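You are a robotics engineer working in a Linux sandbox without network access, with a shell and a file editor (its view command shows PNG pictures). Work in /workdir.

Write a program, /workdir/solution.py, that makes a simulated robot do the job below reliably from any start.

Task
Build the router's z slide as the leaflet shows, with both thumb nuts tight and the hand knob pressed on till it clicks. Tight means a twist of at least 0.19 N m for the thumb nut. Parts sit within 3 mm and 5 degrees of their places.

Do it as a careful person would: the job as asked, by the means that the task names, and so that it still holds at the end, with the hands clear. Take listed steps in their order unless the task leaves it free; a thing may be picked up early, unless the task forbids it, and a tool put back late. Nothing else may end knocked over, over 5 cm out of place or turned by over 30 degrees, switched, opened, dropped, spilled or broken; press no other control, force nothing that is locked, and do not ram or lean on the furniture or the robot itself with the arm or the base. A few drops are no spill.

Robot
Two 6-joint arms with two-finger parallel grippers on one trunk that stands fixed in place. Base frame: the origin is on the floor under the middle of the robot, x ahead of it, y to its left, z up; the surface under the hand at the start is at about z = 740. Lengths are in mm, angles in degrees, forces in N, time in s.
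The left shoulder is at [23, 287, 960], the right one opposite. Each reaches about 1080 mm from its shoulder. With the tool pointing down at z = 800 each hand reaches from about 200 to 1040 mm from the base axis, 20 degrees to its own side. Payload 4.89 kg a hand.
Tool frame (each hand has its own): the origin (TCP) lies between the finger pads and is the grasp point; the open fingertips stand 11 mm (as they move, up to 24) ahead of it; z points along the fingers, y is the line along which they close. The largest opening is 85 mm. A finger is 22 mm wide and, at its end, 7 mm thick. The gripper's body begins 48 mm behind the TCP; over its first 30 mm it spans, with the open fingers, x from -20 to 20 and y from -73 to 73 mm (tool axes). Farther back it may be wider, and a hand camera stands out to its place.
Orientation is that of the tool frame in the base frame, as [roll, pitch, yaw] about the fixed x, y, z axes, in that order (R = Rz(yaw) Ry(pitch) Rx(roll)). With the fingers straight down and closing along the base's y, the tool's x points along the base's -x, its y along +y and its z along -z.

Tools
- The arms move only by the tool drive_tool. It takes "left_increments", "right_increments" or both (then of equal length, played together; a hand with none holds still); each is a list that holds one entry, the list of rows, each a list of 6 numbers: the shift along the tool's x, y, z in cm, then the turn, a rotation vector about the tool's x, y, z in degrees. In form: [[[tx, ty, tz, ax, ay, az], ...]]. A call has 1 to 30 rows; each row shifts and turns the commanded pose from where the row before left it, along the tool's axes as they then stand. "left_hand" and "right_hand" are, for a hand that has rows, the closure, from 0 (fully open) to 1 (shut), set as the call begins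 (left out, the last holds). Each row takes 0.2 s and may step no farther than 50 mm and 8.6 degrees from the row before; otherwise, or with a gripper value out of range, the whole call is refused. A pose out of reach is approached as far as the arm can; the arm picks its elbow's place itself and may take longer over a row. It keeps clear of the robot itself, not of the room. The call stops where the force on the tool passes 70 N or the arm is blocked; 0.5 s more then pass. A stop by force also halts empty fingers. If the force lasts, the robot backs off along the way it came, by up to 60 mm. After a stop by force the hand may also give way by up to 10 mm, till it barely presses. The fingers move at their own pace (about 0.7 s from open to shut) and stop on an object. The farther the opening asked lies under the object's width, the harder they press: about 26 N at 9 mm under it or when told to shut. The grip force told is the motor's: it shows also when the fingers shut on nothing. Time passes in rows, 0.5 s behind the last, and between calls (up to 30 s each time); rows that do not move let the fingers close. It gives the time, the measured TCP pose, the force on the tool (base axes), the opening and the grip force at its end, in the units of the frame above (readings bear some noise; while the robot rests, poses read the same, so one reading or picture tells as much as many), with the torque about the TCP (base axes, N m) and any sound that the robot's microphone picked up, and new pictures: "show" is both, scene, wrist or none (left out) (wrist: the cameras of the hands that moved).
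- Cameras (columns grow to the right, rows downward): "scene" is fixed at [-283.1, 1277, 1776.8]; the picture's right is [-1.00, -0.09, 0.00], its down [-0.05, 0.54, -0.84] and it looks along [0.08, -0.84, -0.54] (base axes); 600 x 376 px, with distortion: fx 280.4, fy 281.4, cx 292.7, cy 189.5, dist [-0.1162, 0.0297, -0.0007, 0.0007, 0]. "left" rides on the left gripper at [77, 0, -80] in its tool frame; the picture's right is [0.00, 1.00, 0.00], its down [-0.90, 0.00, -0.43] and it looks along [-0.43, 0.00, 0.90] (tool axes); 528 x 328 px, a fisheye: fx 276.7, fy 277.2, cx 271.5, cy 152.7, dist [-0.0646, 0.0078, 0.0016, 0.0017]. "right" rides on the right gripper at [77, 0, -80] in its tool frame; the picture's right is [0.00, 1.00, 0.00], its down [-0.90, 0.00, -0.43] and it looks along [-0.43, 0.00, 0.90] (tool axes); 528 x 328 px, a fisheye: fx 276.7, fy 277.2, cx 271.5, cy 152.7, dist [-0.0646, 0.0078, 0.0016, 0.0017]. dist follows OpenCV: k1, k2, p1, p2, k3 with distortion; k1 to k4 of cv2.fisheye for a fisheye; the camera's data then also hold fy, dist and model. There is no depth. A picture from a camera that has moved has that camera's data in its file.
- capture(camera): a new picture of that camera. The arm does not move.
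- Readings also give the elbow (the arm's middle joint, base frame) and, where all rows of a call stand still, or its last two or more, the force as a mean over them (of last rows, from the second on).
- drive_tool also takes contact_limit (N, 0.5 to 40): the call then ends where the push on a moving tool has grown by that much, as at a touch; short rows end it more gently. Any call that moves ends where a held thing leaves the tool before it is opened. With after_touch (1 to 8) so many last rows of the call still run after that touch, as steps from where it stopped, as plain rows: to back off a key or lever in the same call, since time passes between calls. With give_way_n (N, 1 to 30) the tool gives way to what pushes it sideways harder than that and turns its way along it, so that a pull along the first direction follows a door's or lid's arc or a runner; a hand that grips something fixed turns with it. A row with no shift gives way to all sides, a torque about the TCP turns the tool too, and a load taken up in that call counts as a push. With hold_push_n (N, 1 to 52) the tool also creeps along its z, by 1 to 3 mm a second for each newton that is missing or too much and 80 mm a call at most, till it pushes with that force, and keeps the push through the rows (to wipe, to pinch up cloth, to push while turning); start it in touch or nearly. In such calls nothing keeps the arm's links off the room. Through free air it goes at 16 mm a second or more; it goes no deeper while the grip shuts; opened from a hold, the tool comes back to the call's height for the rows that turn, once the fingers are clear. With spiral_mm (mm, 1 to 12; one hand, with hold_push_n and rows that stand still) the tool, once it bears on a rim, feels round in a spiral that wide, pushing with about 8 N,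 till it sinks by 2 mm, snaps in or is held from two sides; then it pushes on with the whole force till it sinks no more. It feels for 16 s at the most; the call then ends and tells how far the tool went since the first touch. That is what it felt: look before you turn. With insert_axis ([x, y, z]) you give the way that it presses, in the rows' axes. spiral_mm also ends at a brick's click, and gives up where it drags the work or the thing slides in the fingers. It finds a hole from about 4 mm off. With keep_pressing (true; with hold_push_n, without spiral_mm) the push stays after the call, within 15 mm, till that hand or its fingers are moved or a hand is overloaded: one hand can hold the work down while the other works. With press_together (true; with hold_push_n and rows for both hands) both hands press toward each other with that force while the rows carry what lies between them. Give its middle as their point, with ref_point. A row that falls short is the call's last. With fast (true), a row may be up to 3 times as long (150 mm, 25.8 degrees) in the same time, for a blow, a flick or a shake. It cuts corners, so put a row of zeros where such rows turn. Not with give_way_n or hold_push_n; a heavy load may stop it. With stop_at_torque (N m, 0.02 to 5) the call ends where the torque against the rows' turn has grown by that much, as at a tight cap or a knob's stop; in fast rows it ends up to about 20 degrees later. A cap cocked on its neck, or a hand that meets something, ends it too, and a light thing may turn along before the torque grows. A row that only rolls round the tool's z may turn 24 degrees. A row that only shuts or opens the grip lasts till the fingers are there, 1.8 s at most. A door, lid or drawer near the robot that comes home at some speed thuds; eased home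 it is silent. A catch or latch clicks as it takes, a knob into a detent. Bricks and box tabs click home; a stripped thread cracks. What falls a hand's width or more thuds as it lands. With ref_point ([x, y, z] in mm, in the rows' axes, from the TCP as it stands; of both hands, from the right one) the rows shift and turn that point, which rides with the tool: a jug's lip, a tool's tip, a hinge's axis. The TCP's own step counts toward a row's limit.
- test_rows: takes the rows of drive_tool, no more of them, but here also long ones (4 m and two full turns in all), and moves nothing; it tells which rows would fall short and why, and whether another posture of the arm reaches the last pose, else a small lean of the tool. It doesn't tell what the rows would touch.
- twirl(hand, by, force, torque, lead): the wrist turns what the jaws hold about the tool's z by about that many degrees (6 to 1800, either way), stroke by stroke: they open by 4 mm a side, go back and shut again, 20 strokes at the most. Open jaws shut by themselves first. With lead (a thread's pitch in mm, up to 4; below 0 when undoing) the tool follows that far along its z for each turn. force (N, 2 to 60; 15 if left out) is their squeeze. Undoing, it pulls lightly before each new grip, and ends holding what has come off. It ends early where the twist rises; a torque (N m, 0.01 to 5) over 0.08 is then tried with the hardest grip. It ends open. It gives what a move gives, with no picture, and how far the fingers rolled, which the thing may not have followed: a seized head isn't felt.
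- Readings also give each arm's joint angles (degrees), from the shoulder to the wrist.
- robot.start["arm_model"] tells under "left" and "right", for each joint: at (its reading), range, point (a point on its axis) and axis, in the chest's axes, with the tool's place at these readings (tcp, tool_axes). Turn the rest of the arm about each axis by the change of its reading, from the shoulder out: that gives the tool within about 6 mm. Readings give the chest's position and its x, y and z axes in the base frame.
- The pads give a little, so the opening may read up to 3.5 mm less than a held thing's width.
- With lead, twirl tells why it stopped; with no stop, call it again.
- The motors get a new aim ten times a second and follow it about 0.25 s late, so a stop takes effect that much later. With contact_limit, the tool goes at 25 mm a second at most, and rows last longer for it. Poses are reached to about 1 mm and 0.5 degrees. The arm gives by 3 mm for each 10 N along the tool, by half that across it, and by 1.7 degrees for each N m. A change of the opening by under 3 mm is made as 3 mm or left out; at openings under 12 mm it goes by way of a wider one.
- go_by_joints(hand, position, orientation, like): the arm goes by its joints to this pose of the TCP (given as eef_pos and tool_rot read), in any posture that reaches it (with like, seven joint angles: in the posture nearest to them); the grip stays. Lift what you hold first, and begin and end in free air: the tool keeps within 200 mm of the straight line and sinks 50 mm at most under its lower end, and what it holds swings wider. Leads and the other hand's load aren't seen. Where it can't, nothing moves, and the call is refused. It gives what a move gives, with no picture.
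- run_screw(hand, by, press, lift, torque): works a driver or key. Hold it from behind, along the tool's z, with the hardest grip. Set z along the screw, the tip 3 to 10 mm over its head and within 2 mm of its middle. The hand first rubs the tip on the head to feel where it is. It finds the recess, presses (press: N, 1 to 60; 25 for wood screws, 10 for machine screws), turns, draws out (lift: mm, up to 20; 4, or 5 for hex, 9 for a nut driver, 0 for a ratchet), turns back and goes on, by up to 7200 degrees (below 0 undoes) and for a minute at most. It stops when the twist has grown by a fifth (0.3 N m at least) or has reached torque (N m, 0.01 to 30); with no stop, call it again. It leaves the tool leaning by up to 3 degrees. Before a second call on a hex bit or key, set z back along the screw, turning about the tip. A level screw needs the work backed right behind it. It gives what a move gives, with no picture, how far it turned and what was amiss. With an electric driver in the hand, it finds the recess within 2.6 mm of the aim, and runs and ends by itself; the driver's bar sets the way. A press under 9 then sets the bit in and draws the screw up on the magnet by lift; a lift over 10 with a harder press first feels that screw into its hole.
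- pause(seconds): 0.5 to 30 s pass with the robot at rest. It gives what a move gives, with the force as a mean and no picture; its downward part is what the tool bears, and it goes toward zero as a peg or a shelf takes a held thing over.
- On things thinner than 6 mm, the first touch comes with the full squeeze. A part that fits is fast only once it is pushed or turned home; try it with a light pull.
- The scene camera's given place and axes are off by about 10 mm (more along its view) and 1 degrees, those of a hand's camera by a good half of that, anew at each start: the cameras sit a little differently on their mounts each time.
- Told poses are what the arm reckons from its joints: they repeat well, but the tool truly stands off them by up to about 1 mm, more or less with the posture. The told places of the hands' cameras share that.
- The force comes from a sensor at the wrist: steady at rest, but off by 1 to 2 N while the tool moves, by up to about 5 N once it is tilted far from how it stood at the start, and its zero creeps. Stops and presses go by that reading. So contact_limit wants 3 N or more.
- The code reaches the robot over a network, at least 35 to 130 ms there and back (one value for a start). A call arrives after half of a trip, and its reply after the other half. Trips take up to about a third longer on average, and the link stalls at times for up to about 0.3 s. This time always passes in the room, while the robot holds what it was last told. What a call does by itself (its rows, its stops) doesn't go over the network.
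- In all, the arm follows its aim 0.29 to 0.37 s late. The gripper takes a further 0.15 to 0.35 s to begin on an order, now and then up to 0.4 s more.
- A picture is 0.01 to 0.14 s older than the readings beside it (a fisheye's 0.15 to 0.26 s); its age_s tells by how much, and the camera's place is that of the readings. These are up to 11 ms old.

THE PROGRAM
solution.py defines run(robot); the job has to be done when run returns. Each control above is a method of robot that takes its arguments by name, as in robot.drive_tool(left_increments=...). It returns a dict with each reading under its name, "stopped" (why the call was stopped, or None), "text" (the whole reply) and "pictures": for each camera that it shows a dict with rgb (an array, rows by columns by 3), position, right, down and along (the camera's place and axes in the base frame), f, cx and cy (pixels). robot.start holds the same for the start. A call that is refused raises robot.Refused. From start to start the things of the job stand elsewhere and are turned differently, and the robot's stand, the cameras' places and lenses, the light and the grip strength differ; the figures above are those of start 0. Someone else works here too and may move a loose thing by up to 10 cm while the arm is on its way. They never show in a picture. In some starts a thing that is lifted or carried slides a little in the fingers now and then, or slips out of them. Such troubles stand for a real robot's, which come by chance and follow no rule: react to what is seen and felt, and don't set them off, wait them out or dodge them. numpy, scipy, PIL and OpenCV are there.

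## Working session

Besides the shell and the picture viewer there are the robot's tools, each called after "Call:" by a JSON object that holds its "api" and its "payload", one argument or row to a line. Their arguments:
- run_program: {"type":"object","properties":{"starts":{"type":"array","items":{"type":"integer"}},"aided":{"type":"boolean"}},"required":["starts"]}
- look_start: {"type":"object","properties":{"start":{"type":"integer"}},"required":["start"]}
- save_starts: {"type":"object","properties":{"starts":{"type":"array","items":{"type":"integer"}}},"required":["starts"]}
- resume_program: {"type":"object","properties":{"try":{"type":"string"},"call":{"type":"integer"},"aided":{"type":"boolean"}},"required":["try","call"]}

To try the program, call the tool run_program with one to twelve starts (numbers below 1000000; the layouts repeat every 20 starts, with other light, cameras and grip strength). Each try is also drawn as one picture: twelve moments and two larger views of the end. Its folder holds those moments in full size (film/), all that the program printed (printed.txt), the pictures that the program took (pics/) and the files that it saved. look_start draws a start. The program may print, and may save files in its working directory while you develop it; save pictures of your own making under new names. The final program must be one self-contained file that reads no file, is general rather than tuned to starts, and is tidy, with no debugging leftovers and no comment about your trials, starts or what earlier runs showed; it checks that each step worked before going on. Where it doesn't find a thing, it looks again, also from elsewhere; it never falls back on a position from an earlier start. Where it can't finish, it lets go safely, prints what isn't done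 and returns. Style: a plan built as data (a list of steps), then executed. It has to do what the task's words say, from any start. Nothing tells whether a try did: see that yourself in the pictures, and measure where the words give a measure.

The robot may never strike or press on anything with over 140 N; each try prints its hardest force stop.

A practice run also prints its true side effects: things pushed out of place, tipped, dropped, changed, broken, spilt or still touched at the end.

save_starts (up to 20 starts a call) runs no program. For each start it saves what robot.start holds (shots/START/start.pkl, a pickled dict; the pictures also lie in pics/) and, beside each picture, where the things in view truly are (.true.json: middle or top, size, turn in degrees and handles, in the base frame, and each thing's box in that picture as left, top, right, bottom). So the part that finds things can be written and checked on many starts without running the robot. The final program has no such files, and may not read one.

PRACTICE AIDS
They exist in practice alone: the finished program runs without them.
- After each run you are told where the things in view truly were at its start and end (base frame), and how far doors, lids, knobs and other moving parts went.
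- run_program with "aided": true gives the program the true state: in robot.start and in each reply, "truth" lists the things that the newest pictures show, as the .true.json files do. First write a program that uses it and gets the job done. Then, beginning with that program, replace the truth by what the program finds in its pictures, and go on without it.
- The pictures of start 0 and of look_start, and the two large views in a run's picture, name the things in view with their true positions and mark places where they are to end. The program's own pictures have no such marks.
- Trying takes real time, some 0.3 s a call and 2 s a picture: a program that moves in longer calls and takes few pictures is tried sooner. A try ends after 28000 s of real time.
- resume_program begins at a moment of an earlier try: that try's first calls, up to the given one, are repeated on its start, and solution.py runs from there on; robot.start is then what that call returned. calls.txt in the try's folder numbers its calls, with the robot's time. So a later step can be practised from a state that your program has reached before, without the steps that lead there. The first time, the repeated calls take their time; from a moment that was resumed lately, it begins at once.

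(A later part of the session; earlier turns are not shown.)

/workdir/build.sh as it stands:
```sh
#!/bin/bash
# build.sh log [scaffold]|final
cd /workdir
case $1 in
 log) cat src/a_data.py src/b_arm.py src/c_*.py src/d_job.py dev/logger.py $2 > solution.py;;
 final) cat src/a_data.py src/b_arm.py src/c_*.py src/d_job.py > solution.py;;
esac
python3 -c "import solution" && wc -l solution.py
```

```bash
cd /workdir && cat src/c_1view.py
```

```text
# ---------------------------------------------------------------- pictures

BLUE_TABLE, WOOD, BRASS, RED, GREEN, BLUE, DARK, LIGHT = (1 << bit for bit in range(8))
STEEL = DARK | LIGHT
COLOURS = {"bearing": RED, "rod": STEEL, "buffer": DARK, "carriage": GREEN, "bush": BRASS | WOOD, "screw": STEEL,
           "bridge": STEEL, "nut": RED, "spacer": BLUE, "knob": STEEL,
           "base": WOOD, "rack": WOOD, "board": WOOD, "leaflet": LIGHT}


# Where only a piece of a thing has the colour that gives it away.
TELLTALES = {"bearing": (RED, [disc(20, -3.5, 3.5)]), "screw": (BRASS, SHAPES["screw"][2:]), "nut": (RED, SHAPES["nut"][1:])}

# Circles that show on the top (high) and the underside (low) of a thing.
MARKS = {
    "bearing": [disc(diameter, -3.5, 3.5) for diameter in (8.6, 12, 18)],
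    "buffer": [disc(11, -5, 5)],
    "carriage": [disc(diameter, -14, 14, x) for diameter, x in ((16.5, -34), (11, 0), (16.5, 34))],
    "bush": [disc(10.8, -17.5, 17.5)],
    "bridge": [disc(diameter, -7, 7, side * x) for diameter, x in ((10.8, 34), (7.3, 62)) for side in (-1, 1)],
    "nut": [disc(6.5, -7.5, 7.5)],
    "spacer": [disc(9, -5, 5)],
    "knob": [disc(25, None, 10), disc(8, -10, None)],
    "base": [disc(23.5, None, 34), disc(11.2, None, 34, y=-34), disc(11.2, None, 34, y=34)],
}


def tints(rgb):
    """Brightness, redness and blueness, on a scale on which shadows and gleams change only the first."""
    logs = np.log(cv2.GaussianBlur(rgb, (0, 0), 0.8) + 6)
    return logs[..., 1], logs[..., 0] - logs[..., 1], logs[..., 2] - logs[..., 1]


def colour_classes(rgb):
    """Sorts the pixels by how their colour differs from that of the blue table."""
    light, red, blue = tints(rgb)
    bluish = (blue - red > 0.12) & (np.abs(blue + red + 0.05) < 0.12) & (light > np.log(45))
    if bluish.sum() < 500:
        return np.zeros(light.shape, np.uint8)
    bluish &= blue - red > np.percentile((blue - red)[bluish], 85) - 0.08
    light, red, blue = (channel - np.median(channel[bluish]) for channel in (light, red, blue))
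    tests = [(red + blue > 0.18) & (red > 0.3), (blue - red > 0.3) & (blue > 0.08), (red + blue < -0.16) & (red < 0.04),
             blue < -0.63, blue < -0.27, (red - blue > 0.12) & (light < -0.5) | (light < -1.1), red - blue > 0.15]
    return np.select(tests, [RED, BLUE, GREEN, BRASS, WOOD, DARK, LIGHT], BLUE_TABLE).astype(np.uint8)


class View:
    """A picture from a hand's fisheye camera."""

    def __init__(self, picture, arm):
        self.arm, self.tool, self.opening = arm, (arm.pos, arm.rot), arm.opening
        self.rgb = np.asarray(picture["rgb"], np.float32)
        self.focus = np.array([picture["f"], picture["fy"]])
        self.centre = np.array([picture["cx"], picture["cy"]])
        self.bend = np.r_[np.asarray(picture["dist"])[3::-1], 1]
        axes = np.array([picture["right"], picture["down"], picture["along"]], float).T
        self.told = np.array(picture["position"], float), Rotation.from_matrix(axes).as_matrix()
        self.classes = colour_classes(self.rgb)
        light, red, blue = tints(self.rgb)
        self.matt = np.dstack([20 * light, 200 * (blue - red), 50 * (blue + red)])
        self.set_mount(arm.mount)
        self.find_blind_spots()

    def set_mount(self, mount):
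        """Corrects the told place of the camera by a shift and a turn in its own axes."""
        pos, rot = self.told
        self.mount = mount
        self.eye = pos + rot @ mount[:3]
        self.axes = rot @ Rotation.from_rotvec(mount[3:], degrees=True).as_matrix()

    def project(self, points):
        local = (points - self.eye) @ self.axes
        off = np.hypot(local[..., 0], local[..., 1]) + 1e-9
        angle = np.minimum(np.arctan2(off, local[..., 2]), 1.6)
        return local[..., :2] * (angle * np.polyval(self.bend, angle ** 2) / off)[..., None] * self.focus + self.centre

    def paint(self, image, points, value, grow):
        corners = cv2.convexHull(np.round(self.project(points) * 16).astype(np.int32))
        cv2.fillConvexPoly(image, corners, value, shift=4)
        cv2.polylines(image, [corners], True, value, 2 * grow, shift=4)

    def find_blind_spots(self):
        """Marks where the picture shows the fingers or the lens's rim."""
        rows, columns = np.indices(self.rgb.shape[:2])
        blind = (np.hypot(columns - self.centre[0], rows - self.centre[1]) > 265).astype(np.uint8)
        cloud, tip = hand_cloud(self.opening), tip_ahead(self.opening)
        for side, (front, back) in product((-1, 1), ((tip + 1, tip - 36), (tip - 33, -49))):
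            piece = cloud[(cloud[:, 1] * side > self.opening / 2 - 1) & (cloud[:, 2] < front) & (cloud[:, 2] > back)]
            self.paint(blind, self.tool[0] + piece @ self.tool[1].T, 1, 1)
        blind[0] = blind[-14:] = blind[:, [0, -1]] = 1
        self.blind = blind > 0

    def index(self, points):
        pixels = np.clip(np.round(self.project(points)), 0, np.array(self.rgb.shape[1::-1]) - 1).astype(int)
        return pixels[..., 1], pixels[..., 0]

    def known_layer(self, things):
        """For each pixel: how high the known thing is that covers it, and whether that explains its colour."""
        tops = np.zeros(self.classes.shape, np.float32)
        allowed = np.zeros_like(self.classes)
        for thing in things:
            for number, hull in enumerate(thing.hulls):
                cover = np.zeros_like(allowed)
                self.paint(cover, hull, 1, 1)
                np.maximum(tops, cover * hull[:, 2].max(), out=tops)
                light = number == 0 and thing.kind in FIXTURES or thing.kind == "base" or thing.is_standing_shaft
                allowed |= cover * np.uint8(WOOD | LIGHT if light else STEEL | COLOURS[thing.kind])
        return tops, (self.classes & allowed) > 0

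    def find_edges(self, points, tangents, reach, gleams):
        """Finds the expected edges. Those of a gleaming thing are told by their tint, where that is clear."""
        found, normals, strength = self.search(self.rgb, points, tangents, reach)
        if gleams:
            by_tint, _, clearness = self.search(self.matt, points, tangents, reach)
            clear = clearness > 0.9
            found[clear], strength[clear] = by_tint[clear], np.maximum(strength, clearness)[clear]
        return found, normals, strength

    def search(self, image, points, tangents, reach):
        """Looks across each expected edge for the change of colour. Returns pixels, normals and strengths."""
        pixels = self.project(points)
        along = self.project(points + 0.1 * tangents) - pixels
        along /= np.linalg.norm(along, axis=1, keepdims=True) + 1e-9
        normals = along[:, ::-1] * [-1, 1]
        offsets = np.arange(-reach - 1, reach + 1.01, 0.25)
        profile = 0
        for beside in (-1, 0, 1):
            grid = ((pixels + beside * along)[:, None] + offsets[:, None] * normals[:, None]).astype(np.float32)
            profile = profile + cv2.remap(image, grid[..., 0], grid[..., 1], cv2.INTER_CUBIC) / 3
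        slope = 4 * np.linalg.norm(ndimage.gaussian_filter1d(profile, 2, axis=1, order=1, mode="nearest"), axis=2)
        before, peak, after = slope[:, 3:-5], slope[:, 4:-4], slope[:, 5:-3]
        worth = np.where((peak >= before) & (peak >= after), peak, 0) * np.exp(-(offsets[4:-4] / reach) ** 2)
        best = np.arange(len(points)), worth.argmax(1)
        bump = np.clip(0.5 * (before - after)[best] / ((before - 2 * peak + after)[best] - 1e-6), -1, 1)
        found = pixels + (offsets[4:-4][best[1]] + 0.25 * bump)[:, None] * normals
        return found, normals, np.clip((peak[best] - 2) / 8, 0, 1) * (worth[best] > 0)


# ---------------------------------------------------------------- fitting shapes to edges

def edge_lines(solid, eye):
    """Points and tangents along those edges of a solid that are turned to the eye."""
    eye = eye - [solid.x, solid.y, 0]
    if solid.radius:
        count = int(10 + 2 * solid.radius)
        angles = np.arange(count) * 2 * np.pi / count
        normals = np.c_[np.cos(angles), np.sin(angles)]
        ring = solid.radius * normals
    else:
        ring, normals = [], []
        for normal in np.array([[1, 0], [-1, 0], [0, 1], [0, -1]]):
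            half = np.array([solid.half_x, solid.half_y])
            length = half @ np.abs(normal[::-1]) - 4
            for share in np.linspace(-1, 1, int(length / 3) + 2):
                ring.append(normal * half + share * length * normal[::-1])
                normals.append(normal)
        ring, normals = np.array(ring), np.array(normals)
    facing = ((eye[:2] - ring) * normals).sum(1) / np.linalg.norm(eye)
    lines = []
    for z, side in ((solid.high, 1), (solid.low, -1)):
        if z is not None:
            seen = (facing > 0.12) | (side * (eye[2] - z) > 0)
            lines.append(np.c_[ring, np.full(len(ring), z), -normals[:, 1], normals[:, 0], 0 * facing][seen])
    distance = np.hypot(*eye[:2])
    if solid.radius and None not in solid and distance > max(1.5 * solid.radius, 0.15 * abs(eye[2])):
        heights = np.linspace(solid.low, solid.high, int((solid.high - solid.low) / 4) + 3)[1:-1]
        for side in (-1, 1):
            x, y = solid.radius * about_z(heading(eye) + side * np.degrees(np.arccos(solid.radius / distance)))[:2, 0]
            lines.append([[x, y, z, 0, 0, 1] for z in heights])
    return np.vstack(lines + [np.zeros((0, 6))]) + [solid.x, solid.y, 0, 0, 0, 0]


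def hidden(points, eye, things):
    """Which of the points lie behind one of the things."""
    ways = (eye - points) / np.linalg.norm(eye - points, axis=1, keepdims=True)
    samples = points[:, None] + np.r_[1.5:8:1.5, 9:150:4][:, None] * ways[:, None]
    low, high = samples.min((0, 1)), samples.max((0, 1))
    covered = np.zeros(len(points), bool)
    for thing in things:
        local = (samples - thing.pos) @ thing.rot
        for solid, hull in zip(SHAPES[thing.kind], thing.hulls):
            if (hull.max(0) > low).all() and (hull.min(0) < high).all():
                covered |= (depth_in(solid, local) > 0.25).any(1)
    return covered


def visible_edges(thing, view, others):
    """The edges of the thing that the view shows: points and tangents in the thing's frame."""
    eye = (view.eye - thing.pos) @ thing.rot
    lines = [edge_lines(solid, eye) for solid in SHAPES[thing.kind]]
    for mark in MARKS.get(thing.kind, []):
        face = mark._replace(low=None) if eye[2] > 0 else mark._replace(high=None)
        if abs(eye[2]) > thing.half_height + 0.2 * np.linalg.norm(eye) * (thing.kind != "base"):
            lines.append(edge_lines(face, eye))
    lines = np.vstack(lines)
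    points = thing.at(lines[:, :3])
    lines = lines[~view.blind[view.index(points)] & ~hidden(points, view.eye, [thing, *others])]
    return lines[:, :3], lines[:, 3:]


def fit_edges(thing, views, leeway, others=(), reaches=(4, 3, 2, 1.5), axes=np.eye(3), calibrate=False):
    """Moves the thing till its edges lie on those in the views. Returns it and how well it fits (0 to 1).

    leeway tells by how much it may be off: three shifts and three turns in the given axes.
    With calibrate, the mount of the views' camera is fitted along with it.
    """
    spread = np.r_[leeway, [8, 8, 12, 1, 1, 1] if calibrate else []] + 1e-3
    first = np.r_[np.zeros(6), views[0].arm.mount if calibrate else []]

    def posed(values):
        if calibrate:
            for view in views:
                view.set_mount(values[6:])
        turn = Rotation.from_rotvec(axes @ values[3:6], degrees=True).as_matrix()
        return Thing(thing.kind, thing.pos + axes @ values[:3], turn @ thing.rot)

    def misses(values):
        moved = posed(values)
        return np.concatenate([((view.project(moved.at(points)) - found) * normals).sum(1)
                               for view, points, found, normals, _ in seen])

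    values, gleams = first, thing.kind in SHAFTS and not thing.is_standing_shaft
    for reach in reaches:
        moved, seen = posed(values), []
        for view in views:
            points, tangents = visible_edges(moved, view, others)
            if len(points):
                seen.append((view, points, *view.find_edges(moved.at(points), tangents @ moved.rot.T, reach, gleams)))
        if not seen:
            return thing, 0.0
        strength = np.concatenate([entry[4] for entry in seen])
        miss = misses(values)
        slopes = np.array([misses(values + 0.01 * unit) - miss for unit in np.eye(len(values))]).T / 0.01
        change = np.zeros(len(values))
        for _ in range(6):
            weights = strength / (1 + ((miss + slopes @ change) * 3 / reach) ** 2) ** 2
            change = -np.linalg.solve(slopes.T * weights @ slopes + np.diag(spread ** -2.0),
                                      slopes.T * weights @ miss + values / spread ** 2)
        values = values + change
    quality = (strength * np.exp(-misses(values) ** 2 / 0.8)).sum() / (len(strength) + 5)
    return posed(values), float(quality)


def colour_match(thing, views, others=()):
    """The share of the thing that has its colour in the views. Upright steel faces mirror what is under them."""
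    colours, solids = TELLTALES.get(thing.kind, (COLOURS[thing.kind], SHAPES[thing.kind]))
    if thing.kind == "rod" and thing.is_standing_shaft:
        colours |= WOOD
    points = np.vstack([outline(solid._replace(half_x=solid.half_x - 4, half_y=solid.half_y - 4,
                                               radius=0.75 * solid.radius)) for solid in solids]) * [1, 1, 0.95]
    if thing.kind == "bridge":
        heights = thing.at(points)[:, 2]
        points = points[heights > heights.max() - 9]
    hits = []
    for view in views:
        facing = points[:, 2] * ((view.eye - thing.pos) @ thing.rot[:, 2]) > 0
        spots = thing.at(points[facing] if thing.kind == "bearing" else points)
        index = view.index(spots[~hidden(spots, view.eye, others)])
        hits += list((view.classes[index] & colours > 0)[~view.blind[index]])
    return sum(hits) / (len(hits) + 2)


# ---------------------------------------------------------------- finding things by colour

FIXTURES = ("board", "base", "rack")
SYMMETRIC = ("bearing", "rod", "buffer", "spacer", "carriage")
TILT_WHEN_LYING = {"bush": 83, "screw": 94.5}
RACK_HOLES = (-55, 0, 55)

# merit: how well the thing's edges and colours agree with the pictures, from 0 to 1.
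Sighting = namedtuple("Sighting", "merit thing")


class Map:
    """What a set of views shows over a rectangle of the table, at any height."""

    def __init__(self, views, known, middle, half, cell):
        self.views, self.cell = views, cell
        steps = [np.arange(-extent, extent + 0.1, cell) + centre for centre, extent in zip(middle, half)]
        self.grid = np.stack(np.meshgrid(*steps, indexing="ij"), -1)
        cells = np.clip(np.round(self.grid - Relief.CORNER).astype(int), 0, Relief.SIZE - 1)
        relief = Relief([thing for thing in known if thing.kind in FIXTURES or thing.fitted], 0)
        self.ground = cv2.morphologyEx(relief.map, cv2.MORPH_OPEN, np.ones((25, 25)))[cells[..., 0], cells[..., 1]]
        leaflet = Relief([thing for thing in known if thing.kind == "leaflet"], 0).map[cells[..., 0], cells[..., 1]]
        self.open = ndimage.binary_dilation(leaflet <= TABLE, iterations=8 // cell)
        self.weights = [np.float32(250 / np.linalg.norm(np.dstack([self.grid, self.ground]) - view.eye, axis=2)) ** 3
                        for view in views]
        self.pixels = {}
        self.layers = [view.known_layer(known) for view in views]

    def explain(self, thing):
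        """Takes one more thing as known."""
        for view, (tops, explained) in zip(self.views, self.layers):
            more_tops, more_explained = view.known_layer([thing])
            np.maximum(tops, more_tops, out=tops)
            explained |= more_explained

    def pixels_at(self, height):
        """For each view, the pixel that shows each cell at this height. The last few heights are kept."""
        if height not in self.pixels:
            points = np.dstack([self.grid, self.ground + height])
            self.pixels = dict(list(self.pixels.items())[-4:])
            self.pixels[height] = [np.ravel_multi_index(view.index(points), view.blind.shape).astype(np.int32)
                                   for view in self.views]
        return self.pixels[height]

    def share(self, colours, height):
        """How many of the views show one of the colours at each cell, this high over the ground."""
        height = 2 * self.cell * round(height / 2 / self.cell)
        votes = total = 0
        for view, (tops, explained), index, weight in zip(self.views, self.layers, self.pixels_at(height), self.weights):
            match = view.classes & colours > 0
            weight = weight * (~view.blind.take(index) & (tops.take(index) < self.ground + height + 10))
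            votes = votes + weight * (match & ~explained).take(index)
            total = total + weight * np.where(match & explained, np.float32(0.3), np.float32(1)).take(index)
        return votes / (total + 0.04)

    def table_top(self):
        """The corners of the blue table top, as far as the map goes."""
        blue = cv2.erode((self.share(BLUE_TABLE, 0) > 0.7).astype(np.uint8), np.ones((7, 7)))
        return cv2.convexHull(self.grid[blue > 0].astype(np.float32))[:, 0]

    def distances(self, hulls, size):
        """How far each cell of a square lies from the hulls, which are told from its middle."""
        image = np.ones((2 * size + 1, 2 * size + 1), np.uint8)
        for hull in hulls:
            corners = cv2.convexHull(np.round((hull[:, 1::-1] / self.cell + size) * 16).astype(np.int32))
            cv2.fillConvexPoly(image, corners, 0, shift=4)
        return cv2.distanceTransform(image, cv2.DIST_L2, 3) * self.cell

    def template(self, thing):
        """The heights at which a thing is widest, and a kernel of where its colour is and is not."""
        hulls = thing.hulls
        levels = max(hulls, key=lambda hull: np.ptp(hull[:, 0]) * np.ptp(hull[:, 1]))[:, 2]
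        heights = (levels.min(), levels.max()) if thing.tilt % 180 < 1 else (levels.mean(),)
        if thing.kind in FIXTURES or not thing.is_round and thing.tilt > 45:
            heights = (levels.max(),)
        if thing.kind == "leaflet":
            heights, hulls = (6,), [thing.at(outline(block(16, 420, 0, 0, x=12)))]
        size = int((max(np.abs(hull[:, :2]).max() for hull in hulls) + 12) / self.cell)
        offsets = (np.moveaxis(np.indices((2 * size + 1,) * 2), 0, -1) - size) * self.cell
        away = self.distances(hulls, size)
        inside, around = away == 0, (away > 1.5) & (away < 8)
        if thing.kind == "bearing" and thing.tilt < 45:
            radius = np.linalg.norm(offsets, axis=2)
            heights, inside, around = heights[1:], np.abs(radius - 7.5) < 1.6, (radius < 3.5) | (np.abs(radius - 13) < 2)
        if thing.kind == "base":
            from_block = self.distances(hulls[1:2], size)
            inside, around = inside & (from_block > 8), around | (from_block == 0)
        if thing.kind == "leaflet":
            around = (away > 4) & (away < 20) & (offsets @ thing.rot[:2, 0] < 20)
        return heights, (inside / inside.sum() - around / around.sum()).astype(np.float32)

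    def scores(self, stances, within):
        """How well a thing in each stance would explain the colours, at each cell within a polygon."""
        allowed = np.zeros(self.ground.shape, np.uint8)
        cv2.fillConvexPoly(allowed, np.round((within - self.grid[0, 0])[:, ::-1] / self.cell).astype(np.int32), 1)
        shares, scores = {}, np.zeros((len(stances), *allowed.shape), np.float32)
        for stance, layer in zip(stances, scores):
            heights, kernel = self.template(stance)
            key = tuple(np.round(heights))
            if key not in shares:
                shares[key] = np.min([self.share(COLOURS[stance.kind], height) for height in key], 0)
            layer += (allowed & self.open) * cv2.filter2D(shares[key], -1, kernel, borderType=cv2.BORDER_REPLICATE)
        return scores

    def placed(self, stance, scores):
        """The best of the scores, and the stance moved to its cell."""
        cell = np.unravel_index(scores.argmax(), scores.shape)
        return float(scores[cell]), Thing(stance.kind, stance.pos + np.r_[self.grid[cell], self.ground[cell]], stance.rot)

    def best(self, stances, within):
        scores = self.scores(stances, within)
        return max(map(self.placed, stances, scores), key=lambda found: found[0])

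    def candidates(self, stances, within, count, least=0.3):
        """The likeliest places of a thing; for each, its likeliest stances there."""
        scores = self.scores(stances, within)
        for _ in range(count):
            score, thing = self.placed(stances[0], scores.max(0))
            if score < least:
                return
            distance = np.linalg.norm(self.grid - thing.pos[:2], axis=2)
            near, best = distance < 20, {}
            for stance, layer in zip(stances, scores):
                found = self.placed(stance, layer * near)
                turn = heading(stance.rot[:, 2]) % 360 // 180 if 45 < stance.tilt < 135 else 0
                key = round(stance.tilt), round(stance.pos[2]), turn
                best[key] = max(best.get(key, found), found, key=lambda entry: entry[0])
            yield [thing for other, thing in sorted(best.values(), key=lambda entry: -entry[0])[:7] if other > 0.4 * score]
            scores[:, distance < max(np.ptp(thing.points[:, :2], axis=0).max() / 2, 16)] = 0


def square(middle, half):
    return np.asarray(middle)[:2] + np.array([[-1, -1], [1, -1], [1, 1], [-1, 1]]) * half


def resting(kind, yaw=0.0, tilt=0.0, roll=0.0, lift=0.0):
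    """A thing at the origin that lies on a level ground, its axis tilted towards the yaw."""
    thing = Thing(kind, np.zeros(3), Rotation.from_euler("xyz", [roll, tilt, yaw], degrees=True).as_matrix())
    thing.pos[2] = lift - thing.points[:, 2].min()
    return thing


def stances(kind):
    """The ways in which a loose part can lie."""
    if kind in ("carriage", "bridge"):
        return [resting(kind, yaw, tilt, roll) for tilt, roll in ((0, 0), (0, 90), (90, 0)) for yaw in range(0, 180, 6)]
    lying = [resting(kind, yaw, TILT_WHEN_LYING.get(kind, 90))
             for yaw in range(0, 180 if kind in SYMMETRIC else 360, 5 if kind in SHAFTS else 30)]
    if kind == "screw":
        return lying
    if kind == "bearing":
        return [resting(kind, lift=lift) for lift in (0, 4, 8)] + lying
    return [resting(kind)] + [resting(kind, 0, 180)] * (kind not in SYMMETRIC) + lying
```

```bash
cd /workdir && cat src/c_2find.py; cat dev/logger.py dev/s_drop.py; cat sm.sh dev/L.sh
```

```text
def in_rack(kind, rack, y):
    return Thing(kind, rack.at([0, y, SHAFTS[kind]]), np.eye(3))


def near(thing, others):
    return [other for other in others if np.linalg.norm((other.pos - thing.pos)[:2]) < 260]


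def best_views(thing, views, others, count):
    """Those of the views that show the thing best."""
    points = thing.points[::7]

    def worth(view):
        seen = ~view.blind[view.index(points)] & ~hidden(points, view.eye, others)
        return seen.mean() / np.linalg.norm(view.eye - thing.pos) ** 2

    return sorted(views, key=worth)[-count:]


def spin_of(thing):
    """The leeway of a thing's turn about the vertical, where that shows at all."""
    return 0 if thing.is_round and not 8 < thing.tilt < 172 else 15


def plausibility(thing, others):
    """1, or less as the thing would lie deep in the table or in another. An upright one may stand in a hole."""
    depth = TABLE - thing.points[:, 2].min()
    for other in others:
        if other.kind != "leaflet" and (thing.tilt > 20 or other.kind in FIXTURES and thing.kind not in SHAFTS):
            solids = SHAPES[other.kind][:1 if thing.tilt <= 20 or other.kind == "board" else None]
            local = (thing.points - other.pos) @ other.rot
            depth = max(depth, *(depth_in(solid, local).max() for solid in solids))
    return 1 - 0.1 * np.clip(depth - 1.5, 0, 4)


def propped(thing):
    """The thing with one side lifted, as where it has come to lie on something."""
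    along = heading(thing.rot[:, 2 if thing.is_round else 0])
    sideways = [] if thing.kind in SHAFTS else product((90, 270), (20,))
    for yaw, angle in [*product((0, 180), (7, 14, 22)), *sideways] if thing.is_long else product(range(0, 360, 60), (20,)):
        turn = Rotation.from_rotvec(angle * about_z(along + yaw)[:, 1], degrees=True).as_matrix()
        leaning = Thing(thing.kind, thing.pos.copy(), turn @ thing.rot)
        leaning.pos[2] += thing.points[:, 2].min() - leaning.points[:, 2].min()
        yield leaning


def settle(guess, views, others, thorough=False):
    """Fits a part to the views, first as it would rest on a level ground, then as it may lean."""
    others = near(guess, others)
    views = best_views(guess, views, others, 4 + thorough)
    thing, quality = fit_edges(guess, views, [4, 4, 0.1, 0, 0, spin_of(guess)], others, (6, 4, 3, 2, 1.5))
    quality *= plausibility(thing, others)
    starts = [thing] if guess.kind in ("bearing", *SHAFTS) or quality < 0.5 else []
    if thorough and starts and not guess.is_standing_shaft:
        starts += propped(thing)
    to_beat = quality + 0.06
    for start in starts:
        leeway = [3, 3, 0.1 if guess.is_standing_shaft else 3, 8, 8, spin_of(guess)]
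        leaning, better = fit_edges(start, views, leeway, others, (4, 3, 2, 2, 1.5, 1.5))
        better *= plausibility(leaning, others)
        if better > to_beat:
            thing, quality, to_beat = leaning, better, better
    return Sighting(quality * colour_match(thing, views, others), thing)


def sided(bridge, lead, views, others):
    """The bridge with its top on the side where the pocket shows. One that stands on edge is taken to be as supposed."""
    turned = Thing(bridge.kind, bridge.pos, bridge.rot * [1, -1, -1])
    if 40 < bridge.tilt < 140:
        return bridge if bridge.rot[:, 2] @ lead.rot[:, 2] > 0 else turned
    up, down = (bridge, turned) if bridge.tilt < 90 else (turned, bridge)
    _, quality = fit_edges(Thing("pocket", up.pos, up.rot), views, [0.5, 0.5, 0, 0, 0, 0], others, (2, 1.5))
    return up if quality > 0.25 else down


def best_of(sightings):
    return max(sightings, key=lambda sighting: sighting.merit, default=Sighting(0.0, None))


def in_jaws(held, own, beside, others):
    """How a part sits in the jaws, from the hand's own view and those from beside it.

    Views from much the same side tell only a large slide along their line of sight.
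    """
    (tcp, tool), views = own.tool, [own, *beside]
    part = held.carried_by(tcp, tool)
    others = near(part, others)
    ray = (part.pos - own.eye) / np.linalg.norm(part.pos - own.eye)
    across = np.cross(tool[:, 1], ray)
    unmoved, _ = fit_edges(part, [own], [1, 0.3, 0, 0, 0.5, 0], others, (3, 2, 1.5), np.c_[across, np.cross(ray, across), ray])
    sightings, pad = [], np.array([0, 0, 12.0])
    depths = [z for z in (-4, 0, 4, 9, 15, 22) if z < GRIPS[held.kind].depth]
    for x, z, turn in product((-5, 0, 5), depths, (-8, 0, 8) if held.is_long else (0,)):
        slid = held.seen_from(pad, np.eye(3)).carried_by(pad + [x, 0, z], Rotation.from_euler("y", turn, degrees=True).as_matrix())
        seen, quality = fit_edges(slid.carried_by(tcp, tool), views, [3, 0.4, 3, 0, 5, 0], others, (6, 4, 3, 2, 1.5), tool)
        likelihood = 1 - 0.01 * np.linalg.norm(seen.pos - part.pos)
        sightings.append(Sighting(likelihood * quality * colour_match(seen, views, others), seen))
    merit, seen = best_of(sightings)
    moved = np.linalg.norm(seen.at([0, 0, -seen.half_height]) - unmoved.at([0, 0, -seen.half_height]))
    is_clear = any(moved > 6 or ray @ (part.pos - view.eye) < 0.6 * np.linalg.norm(part.pos - view.eye) for view in beside)
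    return (seen if merit > 0.25 and is_clear else unmoved).seen_from(tcp, tool)


def look_pose(target, distance, yaw, slant):
    """The pose of a hand whose camera looks at the target, slanted from the vertical."""
    axes = tool_axes(yaw, slant - 25.5)
    return np.r_[target - axes @ (CAMERA_AT + distance * np.array([-0.43, 0, 0.903])), yaw, slant - 25.5]


# ---------------------------------------------------------------- looking

# Where the left hand looks (the right one mirrors it): x, y and z from the base; distance, yaw, slant.
TOUR = [(-140, 240, 0, 310, 0, 5), (90, 270, 0, 330, 0, 22), (90, 40, 0, 310, -45, 22), (-110, 0, 0, 300, 0, 10)]
CALIBRATION = [(0, 0, 50, 215, yaw, 22) for yaw in (60, 0, -60)]
ROUND_BASE = [(0, 30, 30, 230, -100, 25), (-20, 30, 30, 230, -20, 35), (30, 20, 30, 250, 0, -12)]
# How a look gives way where it must: farther off, flatter, turned.
DODGES = sorted(product((0, 25, 50, 90, 140), (0, 5, 10, 16, 23, 31, 40, -8, -16), (0, 15, -15, 30, -30, 50, -50, 75, -75, 110, -110)),
                key=lambda dodge: dodge[0] / 4 + abs(dodge[1]) + abs(dodge[2]) / 2)
SEARCH_ORDER = ("screw", "carriage", "bridge", "rod", "knob", "bush", "nut", "bearing", "spacer", "buffer")


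class Eyes:
    """Takes pictures with the hands' cameras, and keeps the bench's list of things true to them."""

    def __init__(self, bench):
        self.bench = bench
        self.table = None
        self.doubtful = []
        self.surveys = 0

    def look_at(self, arm, target, distance, yaw, slant, thing=None):
        """A list with a view of the target, from as near to the wished place as the arm gets and the thing shows."""
        room, cloud = self.bench.room_for(arm), hand_cloud(85)
        poses = (look_pose(target, distance + farther, yaw + turn, slant + flatter) for farther, flatter, turn in DODGES)
        poses = (pose for pose in poses if arm.reaches(pose) and room.floor(pose, cloud, 14) + 14 < pose[2])
        if thing:
            poses = self.in_sight(thing, poses)
        for pose in islice(poses, 6):
            if self.bench.way(arm, pose, 85) is not None:
                try:
                    self.bench.travel(arm, pose, 85)
                    return [arm.look()]
                except Mishap as mishap:
                    print(f"On the way to look: {mishap}")
        return []

    def in_sight(self, thing, poses):
        """The same poses, but those last from which the thing is partly hidden."""
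        top = thing.points[thing.points[:, 2] > thing.pos[2]][::3]
        others, worse = near(thing, self.bench.things(but=thing)), []
        for pose in poses:
            share = hidden(top, pose[:3] + tool_axes(*pose[3:]) @ CAMERA_AT, others).mean()
            if share < 0.2:
                yield pose
            else:
                worse.append((round(share, 1), len(worse), pose))
        yield from (pose for *_, pose in sorted(worse))

    def look_round(self, arm, stops, shift=(0, 0, 0), turn=0):
        base = self.bench.fixtures["base"]
        return [view for x, y, z, distance, yaw, slant in stops
                for view in self.look_at(arm, base.at([x, y * arm.sign, z]) + shift, distance, yaw * arm.sign + turn, slant)]

    def arm_for(self, place):
        """The arm that is best placed to look there."""
        return min(self.bench.arms, key=lambda arm: abs(place[1] - 420 * arm.sign) - 100 * (not arm.is_home))

    # -- the first look

    def get_bearings(self, pictures):
        """Finds the fixtures, learns how the cameras sit on the hands, and finds the parts."""
        bench = self.bench
        views = [View(pictures[arm.side], arm) for arm in bench.arms]
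        for x, y in ((540, 150), (680, 220), (440, 300)):
            for arm in bench.arms:
                bench.travel(arm, np.array([x, y * arm.sign, 1090, 0, 0.0]), 85)
                views.append(arm.look())
            if self.find_fixtures(views):
                break
        else:
            raise Mishap("the base, the rack, the pegboard and the leaflet were not all found")
        bench.parts = [in_rack("screw", bench.fixtures["rack"], y) for y in RACK_HOLES]
        views = [view for arm in bench.arms for view in self.calibrate(arm)]
        bench.fixtures["base"] = Thing("base", np.mean([arm.base.pos for arm in bench.arms], 0), bench.arms[0].base.rot)
        self.find_fixtures(views, {"base": bench.fixtures["base"]})
        bench.parts = []
        self.sort_out(views)

    def find_fixtures(self, views, known=None):
        """Returns whether all of them were found."""
        fixtures = dict(known or {})
        for kind in (*FIXTURES, "leaflet"):
            if kind not in fixtures:
                within = square(fixtures["base"].pos, 290) if "base" in fixtures else square([750, 0], 450)
                plan = Map(views, list(fixtures.values()), within.mean(0), np.ptp(within, axis=0) / 2 + 150, 4)
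                yaws = range(-39, 40, 3) if kind == "leaflet" else range(-88, 90, 4)
                score, fixtures[kind] = plan.best([resting(kind, yaw) for yaw in yaws], within)
                if score < 0.28:
                    return False
                if known and kind != "leaflet":
                    fixtures[kind], _ = fit_edges(fixtures[kind], views, [5, 5, 0, 0, 0, 4], (), (6, 4, 3, 2))
        self.bench.fixtures = fixtures
        return True

    def calibrate(self, arm):
        """Fits the camera's mount and the base's place, as this arm reckons it, to views from all sides."""
        views = self.look_round(arm, TOUR)
        for turn in (0, 20, -20):
            views += self.look_round(arm, CALIBRATION, turn=turn)
            base = self.bench.fixtures["base"]
            plan = Map(views[-4:], [], base.pos[:2], (120, 170), 2)
            _, base = plan.best([resting("base", heading(base.rot[:, 0]) + yaw) for yaw in range(-10, 11, 2)], square(base.pos, 40))
            arm.base, quality = fit_edges(base, views[2:], [15, 15, 0, 0, 0, 4], (), (12, 12, 8, 8, 5, 5, 3, 2, 1.5), calibrate=True)
            if quality > 0.55:
                arm.mount = views[-1].mount
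                for view in views:
                    view.set_mount(arm.mount)
                    view.find_blind_spots()
                return views
        raise Mishap(f"the {arm.side} camera does not show the base as it should be")

    # -- loose parts

    def survey(self):
        """Looks over the whole table again, each time from other places; and round the base, if a part is missed."""
        self.surveys += 1
        shift, turn = about_z(140 * self.surveys) @ [40, 0, 0], (0, 25, -25)[self.surveys % 3]
        arms = sorted(self.bench.arms, key=lambda arm: arm.is_home)
        views = [view for arm in arms for view in self.look_round(arm, TOUR, shift, turn)]
        if not views:
            raise Mishap("no hand can get to look over the table")
        self.sort_out(views)
        if any(map(self.missing, SEARCH_ORDER)):
            self.search_base(arms[::-1], turn / 2, views)

    def search_base(self, arms, turn, views):
        """Looks for missed parts on the base, and at any height on what is built on it."""
        bench, base = self.bench, self.bench.fixtures["base"]
        close = [view for arm in arms for view in self.look_round(arm, ROUND_BASE, turn=turn)]
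        self.sort_out(close + views)
        for kind in filter(self.missing, SEARCH_ORDER):
            plan = Map(close + views, bench.things(), base.pos[:2], (140, 180), 2)
            plan.ground[:] = TABLE
            aloft = [Thing(kind, stance.pos + [0, 0, lift], stance.rot) for lift in range(12, 170, 8) for stance in stances(kind)[::3]]
            self.take_stock(plan, plan.candidates(aloft, square(base.pos, [60, 100]), 2, least=0.2), 0.3)

    def sort_out(self, views):
        """Renews the list of loose parts from the views: first where parts were or belong, then anywhere."""
        bench = self.bench
        former = bench.loose_parts
        homes = [in_rack(kind, bench.fixtures["rack"], y) for kind, y in product(SHAFTS, RACK_HOLES)]
        bench.parts, self.doubtful = [part for part in bench.parts if part.fitted], []
        plan = Map(views, bench.things(), bench.fixtures["base"].at([20, 0, 0])[:2], (320, 450), 2)
        if self.table is None:
            self.table = plan.table_top()
        for leads, least in ((former, 0.18), (homes, 0.3)):
            for kind in filter(self.missing, SEARCH_ORDER):
                self.take_stock(plan, [[part] for part in leads if part.kind == kind], least)
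        for kind in filter(self.missing, SEARCH_ORDER):
            self.take_stock(plan, plan.candidates(stances(kind), self.table, self.missing(kind) + 3), 0.3)

    def missing(self, kind):
        return sum(step.part == kind for step in PLAN) - sum(part.kind == kind for part in self.bench.parts)

    def take_stock(self, plan, places, least):
        """Lists the parts that the map's views show at the places, each of which is a list of guesses."""
        sightings = [best_of(settle(guess, plan.views, self.bench.things()) for guess in guesses) for guesses in places]
        for merit, part in sorted(sightings, key=lambda sighting: -sighting.merit):
            if merit > 0.12 and self.is_new(part):
                if merit > least and self.missing(part.kind):
                    self.bench.parts.append(part)
                    plan.explain(part)
                else:
                    self.doubtful.append(part)

    def is_new(self, part):
        return all(np.linalg.norm(part.pos - other.pos) > 12 for other in self.bench.parts)

    def each(self, kind, order):
        """Yields the loose parts of a kind, each after a close look at it."""
        leads = sorted(self.bench.loose_parts, key=order) + self.doubtful
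        return filter(None, (self.check_on(lead) for lead in leads if lead.kind == kind))

    def check_on(self, lead):
        """Replaces a supposed part by what a close look shows. Returns that, or None."""
        merit, part = self.examine(lead)
        for things in (self.doubtful, self.bench.parts):
            if lead in things:
                things.remove(lead)
        if merit < (0.3 if lead.kind in SHAFTS else 0.36) or not self.is_new(part):
            return None
        if part.kind in SYMMETRIC and part.rot[2, 2] < 0.5 * part.rot[0, 2]:
            part.rot = part.rot * [1, -1, -1]
        self.bench.parts.append(part)
        return part

    def examine(self, lead):
        """Looks at a supposed part from three sides, and from more if it lies or is not clear."""
        arm, others = self.arm_for(lead.pos), self.bench.things(but=lead)
        distance, half = np.ptp(lead.points, axis=0).max() / 2 + np.array([150, 45])
        views, sighting = [], Sighting(0.0, None)
        for sides in (((50, 28), (0, 8), (-50, 28)), ((0, 45), (0, -12))):
            views += [view for yaw, slant in sides for view in self.look_at(arm, lead.pos, distance, yaw, slant, lead)]
            guesses = [lead]
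            if views and not lead.is_standing_shaft:
                plan = Map(views, others, lead.pos[:2], (half, half), 1)
                guesses += sum(plan.candidates(stances(lead.kind), square(lead.pos, 30 if lead.is_long else 18), 1, least=0.15), [])
            sighting = best_of(settle(guess, views, others, thorough=True) for guess in guesses if views)
            if sighting.merit < 0.1 or lead.is_standing_shaft or sighting.merit > 0.45 and sighting.thing.tilt < 40:
                break
        if views and lead.kind == "bridge":
            return sighting._replace(thing=sided(sighting.thing, lead, views, others))
        return sighting

    def confirm(self, arm, part):
        """Looks at the part from just over it, and corrects its place for this arm."""
        views, others = [arm.look()], near(part, self.bench.things(but=part))
        seen, quality = fit_edges(part, views, [2, 2, 0, 0, 0, spin_of(part) / 10], others, (7, 5, 3, 2, 1.5))
        if quality * colour_match(seen, views, others) < 0.25 or np.linalg.norm(seen.pos - part.pos) > 5:
            raise Mishap(f"the {part.kind} is no longer where it was")
        part.pos, part.rot = seen.pos, seen.rot

    # -- parts in the hand and in their places

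    def check_held(self, arm):
        """Looks with both cameras how the part sits in the jaws."""
        other = self.bench.other(arm)
        lines = (arm.pose[3] + turn for turn in ((70, -70) if arm.held.is_long else (0,)))
        yaw = np.clip(min(((line + 55 * other.sign + 90) % 180 - 90 for line in lines), key=abs), -55, 55) - 55 * other.sign
        beside = self.look_at(other, arm.held.carried_by(arm.pos, arm.rot).pos, 250, yaw, 64)
        own = arm.look()
        self.bench.park(other)
        for view in beside:
            view.eye = view.eye + arm.base.pos - other.base.pos
        arm.held = in_jaws(arm.held, own, beside, arm.fingers + self.bench.things())

    def over_seat(self, step):
        """The step's part, if it is seen in its place or on the way down to it. A rod's height shows only roughly."""
        arm = self.arm_for(seated(step, self.bench.fixtures["base"]).pos)
        seat, views = seated(step, arm.base), []
        others, lowest = near(seat, self.bench.things()), -NUT_RUN * (step.then == "tighten")
        for yaw, slant in ((20, 45), (-20, 45), (0, 30)):
            self.bench.parts.append(seat)
            views += self.look_at(arm, seat.pos, 200, yaw, slant)
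            self.bench.parts.remove(seat)
            merit, part = Sighting(0, None)
            for above in np.arange(lowest, step.mouth + seat.half_height - step.seat + 2, 3):
                guess = seated(step, arm.base, above)
                if views and colour_match(guess, views, others) > 0.4:
                    seen, quality = fit_edges(guess, views, [1, 1, 1.5, 0, 0, spin_of(guess) / 10], others, (4, 3, 2, 1.5))
                    merit, part = best_of([Sighting(merit, part), Sighting(quality * colour_match(seen, views, others), seen)])
            if merit > 0.4 and part.pos[2] > seat.pos[2] + lowest - 2:
                return seat if step.part == "rod" and part.pos[2] < seat.pos[2] + 10 else part
        return None



class _Log:
    def __init__(s, robot):
        s._r = robot; s.start = robot.start; s.Refused = robot.Refused; s._f = open('log.txt', 'w'); s._n = 0; s._truth = None
    def __getattr__(s, name):
        def call(**kw):
            import pickle, sys
            r = getattr(s._r, name)(**kw); s._n += 1; s._truth = r.get('truth') or s._truth
            side = 'left' if 'left_increments' in kw or kw.get('hand') == 'left' or kw.get('camera') == 'left' else 'right'
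            a = {k: v for k, v in kw.items() if not k.endswith('increments') and k not in ('hand', 'camera') and v is not None}
            if side + '_increments' in kw:
                rows = np.array(kw[side + '_increments'][0]); a['d'] = (rows[:, :3].sum(0) * 10).round(1).tolist(); a['n'] = len(rows)
            x = [x for x in r['text'].split('\n') if not x.startswith(('left_', 'right_', 'chest', 'clock')) and 'joints allow' not in x]
            x = ' '.join(x).replace("the force on the tool changed by as much as was asked; the commanded pose now lies on the row's line, as far along as the tool got", 'TOUCH')
            g = lambda k: r.get(side + '_' + k)
            aa = ' '.join(f"{k.replace(side + '_', '')}={round(v, 2) if isinstance(v, float) else v}" for k, v in a.items())
            stack = []; f = sys._getframe(1)
            while f: stack.append(f.f_code.co_name); f = f.f_back
            stack = [n for n in stack if not n.startswith('<')]
            for c, p in r.get('pictures', {}).items():
                job = globals().get('_job'); arm = job and job.bench.arms[c == 'right']
                st = job and dict(held=arm.held and (arm.held.kind, arm.held.pos, arm.held.rot), mount=arm.mount, base=arm.base and (arm.base.pos, arm.base.rot), things=[(t.kind, t.pos, t.rot, t.fitted) for t in job.bench.things()], step=globals().get('_step'), arms={a.side: dict(pos=a.pos, rot=a.rot, opening=a.opening, held=a.held and (a.held.kind, a.held.pos, a.held.rot), base=a.base and a.base.pos) for a in job.bench.arms})
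                p = dict(p, rgb=cv2.imencode('.png', p['rgb'])[1])
                pickle.dump(dict(pic=p, side=c, truth=r.get('truth'), state=st, by=stack[1:9], read={k: v for k, v in (arm.link.reply if arm else r).items() if k not in ('pictures', 'text', 'truth', 'arm_model')}), open(f'p{s._n}.pkl', 'wb'))
            tr = ''
            if r.get('truth') and g('eef_pos'):
                t = min(r['truth'], key=lambda t: np.linalg.norm(np.array(t['centre']) - g('eef_pos') + [0, 0, 24]))
                if np.linalg.norm(np.array(t['centre']) - g('eef_pos')) < 90: tr = f" [{t['name'].split()[-1]} {[int(v) for v in t['centre']]} {t.get('yaw', 0):.0f}/{t.get('tilt')}]"
            if name == 'capture': s._f.write(f"{s._n} {side[0]} PIC {' '.join(stack[1:4])}\n")
            else: s._f.write(f"{s._n} {side[0]} {name[:5]} {aa} -> t={r.get('clock')} p={g('eef_pos')} r={g('tool_rot')} f={g('wrist_force')} w={g('grip_width')} g={g('grasp_force')}{tr} {x}\n".replace(', ', ','))
            s._f.flush()
            return r
        return call


def _spy(log):
    names = {'ball bearing': 'bearing', 'guide rod': 'rod', 'rubber buffer': 'buffer', 'flanged bush': 'bush', 'lead screw': 'screw', 'top bridge': 'bridge', 'thumb nut': 'nut', 'hand knob': 'knob'}
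    def err(t):
        if t is None: return 'None'
        L = [x for x in log._truth or [] if names.get(x['name'], x['name']) == t.kind]
        s = f"{t.kind} {t.pos.round(1)} T{t.tilt:.0f}"
        if not L: return s
        x = min(L, key=lambda x: np.linalg.norm(x['centre'] - t.pos))
        return s + f"/{x['tilt']} err {(t.pos - x['centre']).round(1)}"
    def wrap(cls, name, after, before=None):
        old = getattr(cls, name)
        def new(*a, **k):
            b = before(*a, **k) if before else None
            r = old(*a, **k); m = after(r, b, *a, **k)
            if m: print('  ' + m)
            return r
        setattr(cls, name, new)
    oldfit = fit_edges; last = {}
    def fit(*a, **k):
        last['q'] = r = oldfit(*a, **k); return r
    globals()['fit_edges'] = fit
    oldbest = best_of
    def best(*a):
        last['m'] = r = oldbest(*a); return r
    globals()['best_of'] = best
    def step(s, st): globals()['_step'] = tuple(st); print('STEP', st.name)
    wrap(Job, 'do', lambda *a: '', step)
    wrap(Eyes, 'calibrate', lambda r, b, s, arm: f"ok CAL {arm.side} {arm.mount.round(1)} base {arm.base.pos.round(1)} q {last['q'][1]:.2f}")
    wrap(Eyes, 'sort_out', lambda r, b, s, v: f"ok SURVEY {len(s.bench.parts)} parts: " + ' '.join(f"{p.kind}{p.pos.round().astype(int).tolist()}T{p.tilt:.0f}".replace(' ', '') for p in s.bench.parts if not p.fitted) + ' doubt ' + ' '.join(p.kind for p in s.doubtful) + (f"\n  MISSING {15 - len(s.bench.parts)}" if len(s.bench.parts) != 15 else ''))
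    wrap(Eyes, 'examine', lambda r, b, s, lead: f"{'ok ' if r.merit > .45 else ''}EXAM {r.merit:.2f} {err(r.thing)}")
    wrap(Eyes, 'confirm', lambda r, b, s, arm, part: f"ok CONF q {last['q'][1]:.2f} shift {(part.pos - b).round(1)} {err(part)}", lambda s, arm, part: part.pos.copy())
    wrap(Eyes, 'check_held', lambda r, b, s, arm: f"{'ok ' if np.linalg.norm(arm.held.pos - b) < 1.6 else ''}HELD {(arm.held.pos - b).round(1)} m {last['m'].merit:.2f} {err(arm.held.carried_by(arm.pos, arm.rot))}", lambda s, arm: arm.held.pos.copy())
    wrap(Eyes, 'over_seat', lambda r, b, s, st: f"{'ok ' if r else ''}SEAT {last['m'].merit:.2f} dz {last['m'].thing and round(last['m'].thing.pos[2] - TABLE - st.seat, 1)} {err(r)}", lambda *a: last.update(m=Sighting(0, None)))
    wrap(Chooser, 'best', lambda m, b, s: f"{'ok ' if m.final else ''}MOVE {m.arm.side} pick {m.grasp.pose.round().astype(int)} a {m.grasp.aside} w {m.grasp.width} place {m.place.round().astype(int)} cost {m.cost:.0f}" if m else 'NO MOVE')
    wrap(Job, 'shove', lambda r, b, s, part: f"SHOVE {part.kind} calls {log._n - b}", lambda s, part: log._n)
    wrap(Job, 'press', lambda r, b, s, arm, part, f, **k: f"{'ok ' if abs(r) < 1.8 else ''}PRESS {part.kind} {r:.1f}")
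    oldw = Job.work_in
    def work(arm, lowest, enough):
        n = log._n; r = oldw(arm, lowest, enough); n = log._n - n
        print(f"  {'ok ' if n < 2 else ''}WORK {r} calls {n} left {arm.pose[2] - enough:.1f}"); return r
    Job.work_in = staticmethod(work)


def run(robot):
    import builtins, traceback
    log = _Log(robot); old = builtins.print
    def both(*a, **k):
        old(*a, file=log._f); log._f.flush()
    globals()['print'] = both
    np.set_printoptions(suppress=True, precision=1, linewidth=200)
    try:
        _spy(log)
        globals()['_job'] = Job(log); globals().get('_main', Job.run)(_job)
    except Exception:
        both(traceback.format_exc()); old(traceback.format_exc()[-150:])
    finally:
        log._f.close()


def _main(job):
    """Practice only: lets go of parts on purpose, to try the recovery."""
    rng = np.random.default_rng(int(job.robot.start['left_eef_pos'][0] * 10) + _SEED); done = set(); old = Bench.travel
    def travel(s, arm, goal, opening=None):
        step = globals().get('_step')
        if arm.held and step and step[0] not in done and step[1] in _KINDS and sys._getframe(1).f_code.co_name == 'put_in':
            done.add(step[0])
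            if rng.random() < _P:
                path = s.way(arm, goal)
                if rng.random() < _OVER:
                    old(s, arm, raised(goal, rng.uniform(5, 20)))
                    arm.move(arm.pose + np.r_[rng.normal(0, _SD, 2), 0, rng.normal(0, 5), rng.normal(0, 6)])
                else:
                    arm.rise(max(path[0, 2] - arm.pose[2], 0.1)); arm.move(*path[1:rng.integers(2, len(path))])
                    arm.move(arm.pose + [0, 0, 25, 0, rng.uniform(-35, 25)])
                arm.set_opening(arm.opening + 12); print('  DROP', arm.held.carried_by(arm.pos, arm.rot).pos.round())
                raise Mishap('dropped on purpose')
        return old(s, arm, goal, opening)
    import sys
    Bench.travel = travel
    Job.run(job)
#!/bin/bash
# summary of the logs of a run number
for d in /workdir/runs/$1*; do echo "== $(basename $d) $(grep -o ' t=[0-9]*' $d/log.txt | tail -1) calls $(grep -c '^[0-9]' $d/log.txt)"; awk '/^[0-9]/{n=$1; next} /^STEP/{s=$2 " " $3 " " $4; next} !/^  ok|WORK True calls [23] /{print n, (s?"["s"]":""), $0; s=""}' $d/log.txt | tr -s ' ' | cut -c1-${2:-150} | head -${3:-22}; done
# L RUN_startN from to
L () { awk -v a=$2 -v b=${3:-$2} '/^[0-9]/{n=$1} n>=a && n<=b' /workdir/runs/$1/log.txt | sed 's/insert_axis=[^]]*]//; s/; the commanded pose.*//; s/approached as far as the arm can//; s/ drive//; s/contact_limit/cl/; s/stopped in row/row/; s/ n=[0-9]* ->//; s/\.[0-9]\([],]\)/\1/g' | cut -c1-${W:-185}; }
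```

```bash
cd /workdir && ./build.sh log && cp -r src old/src_ctx6 && df -h . | tail -1 && du -sh runs
```

```text
1902 solution.py
/dev/vda        252G  6.9G   75G   9% /
5.4G	runs
```

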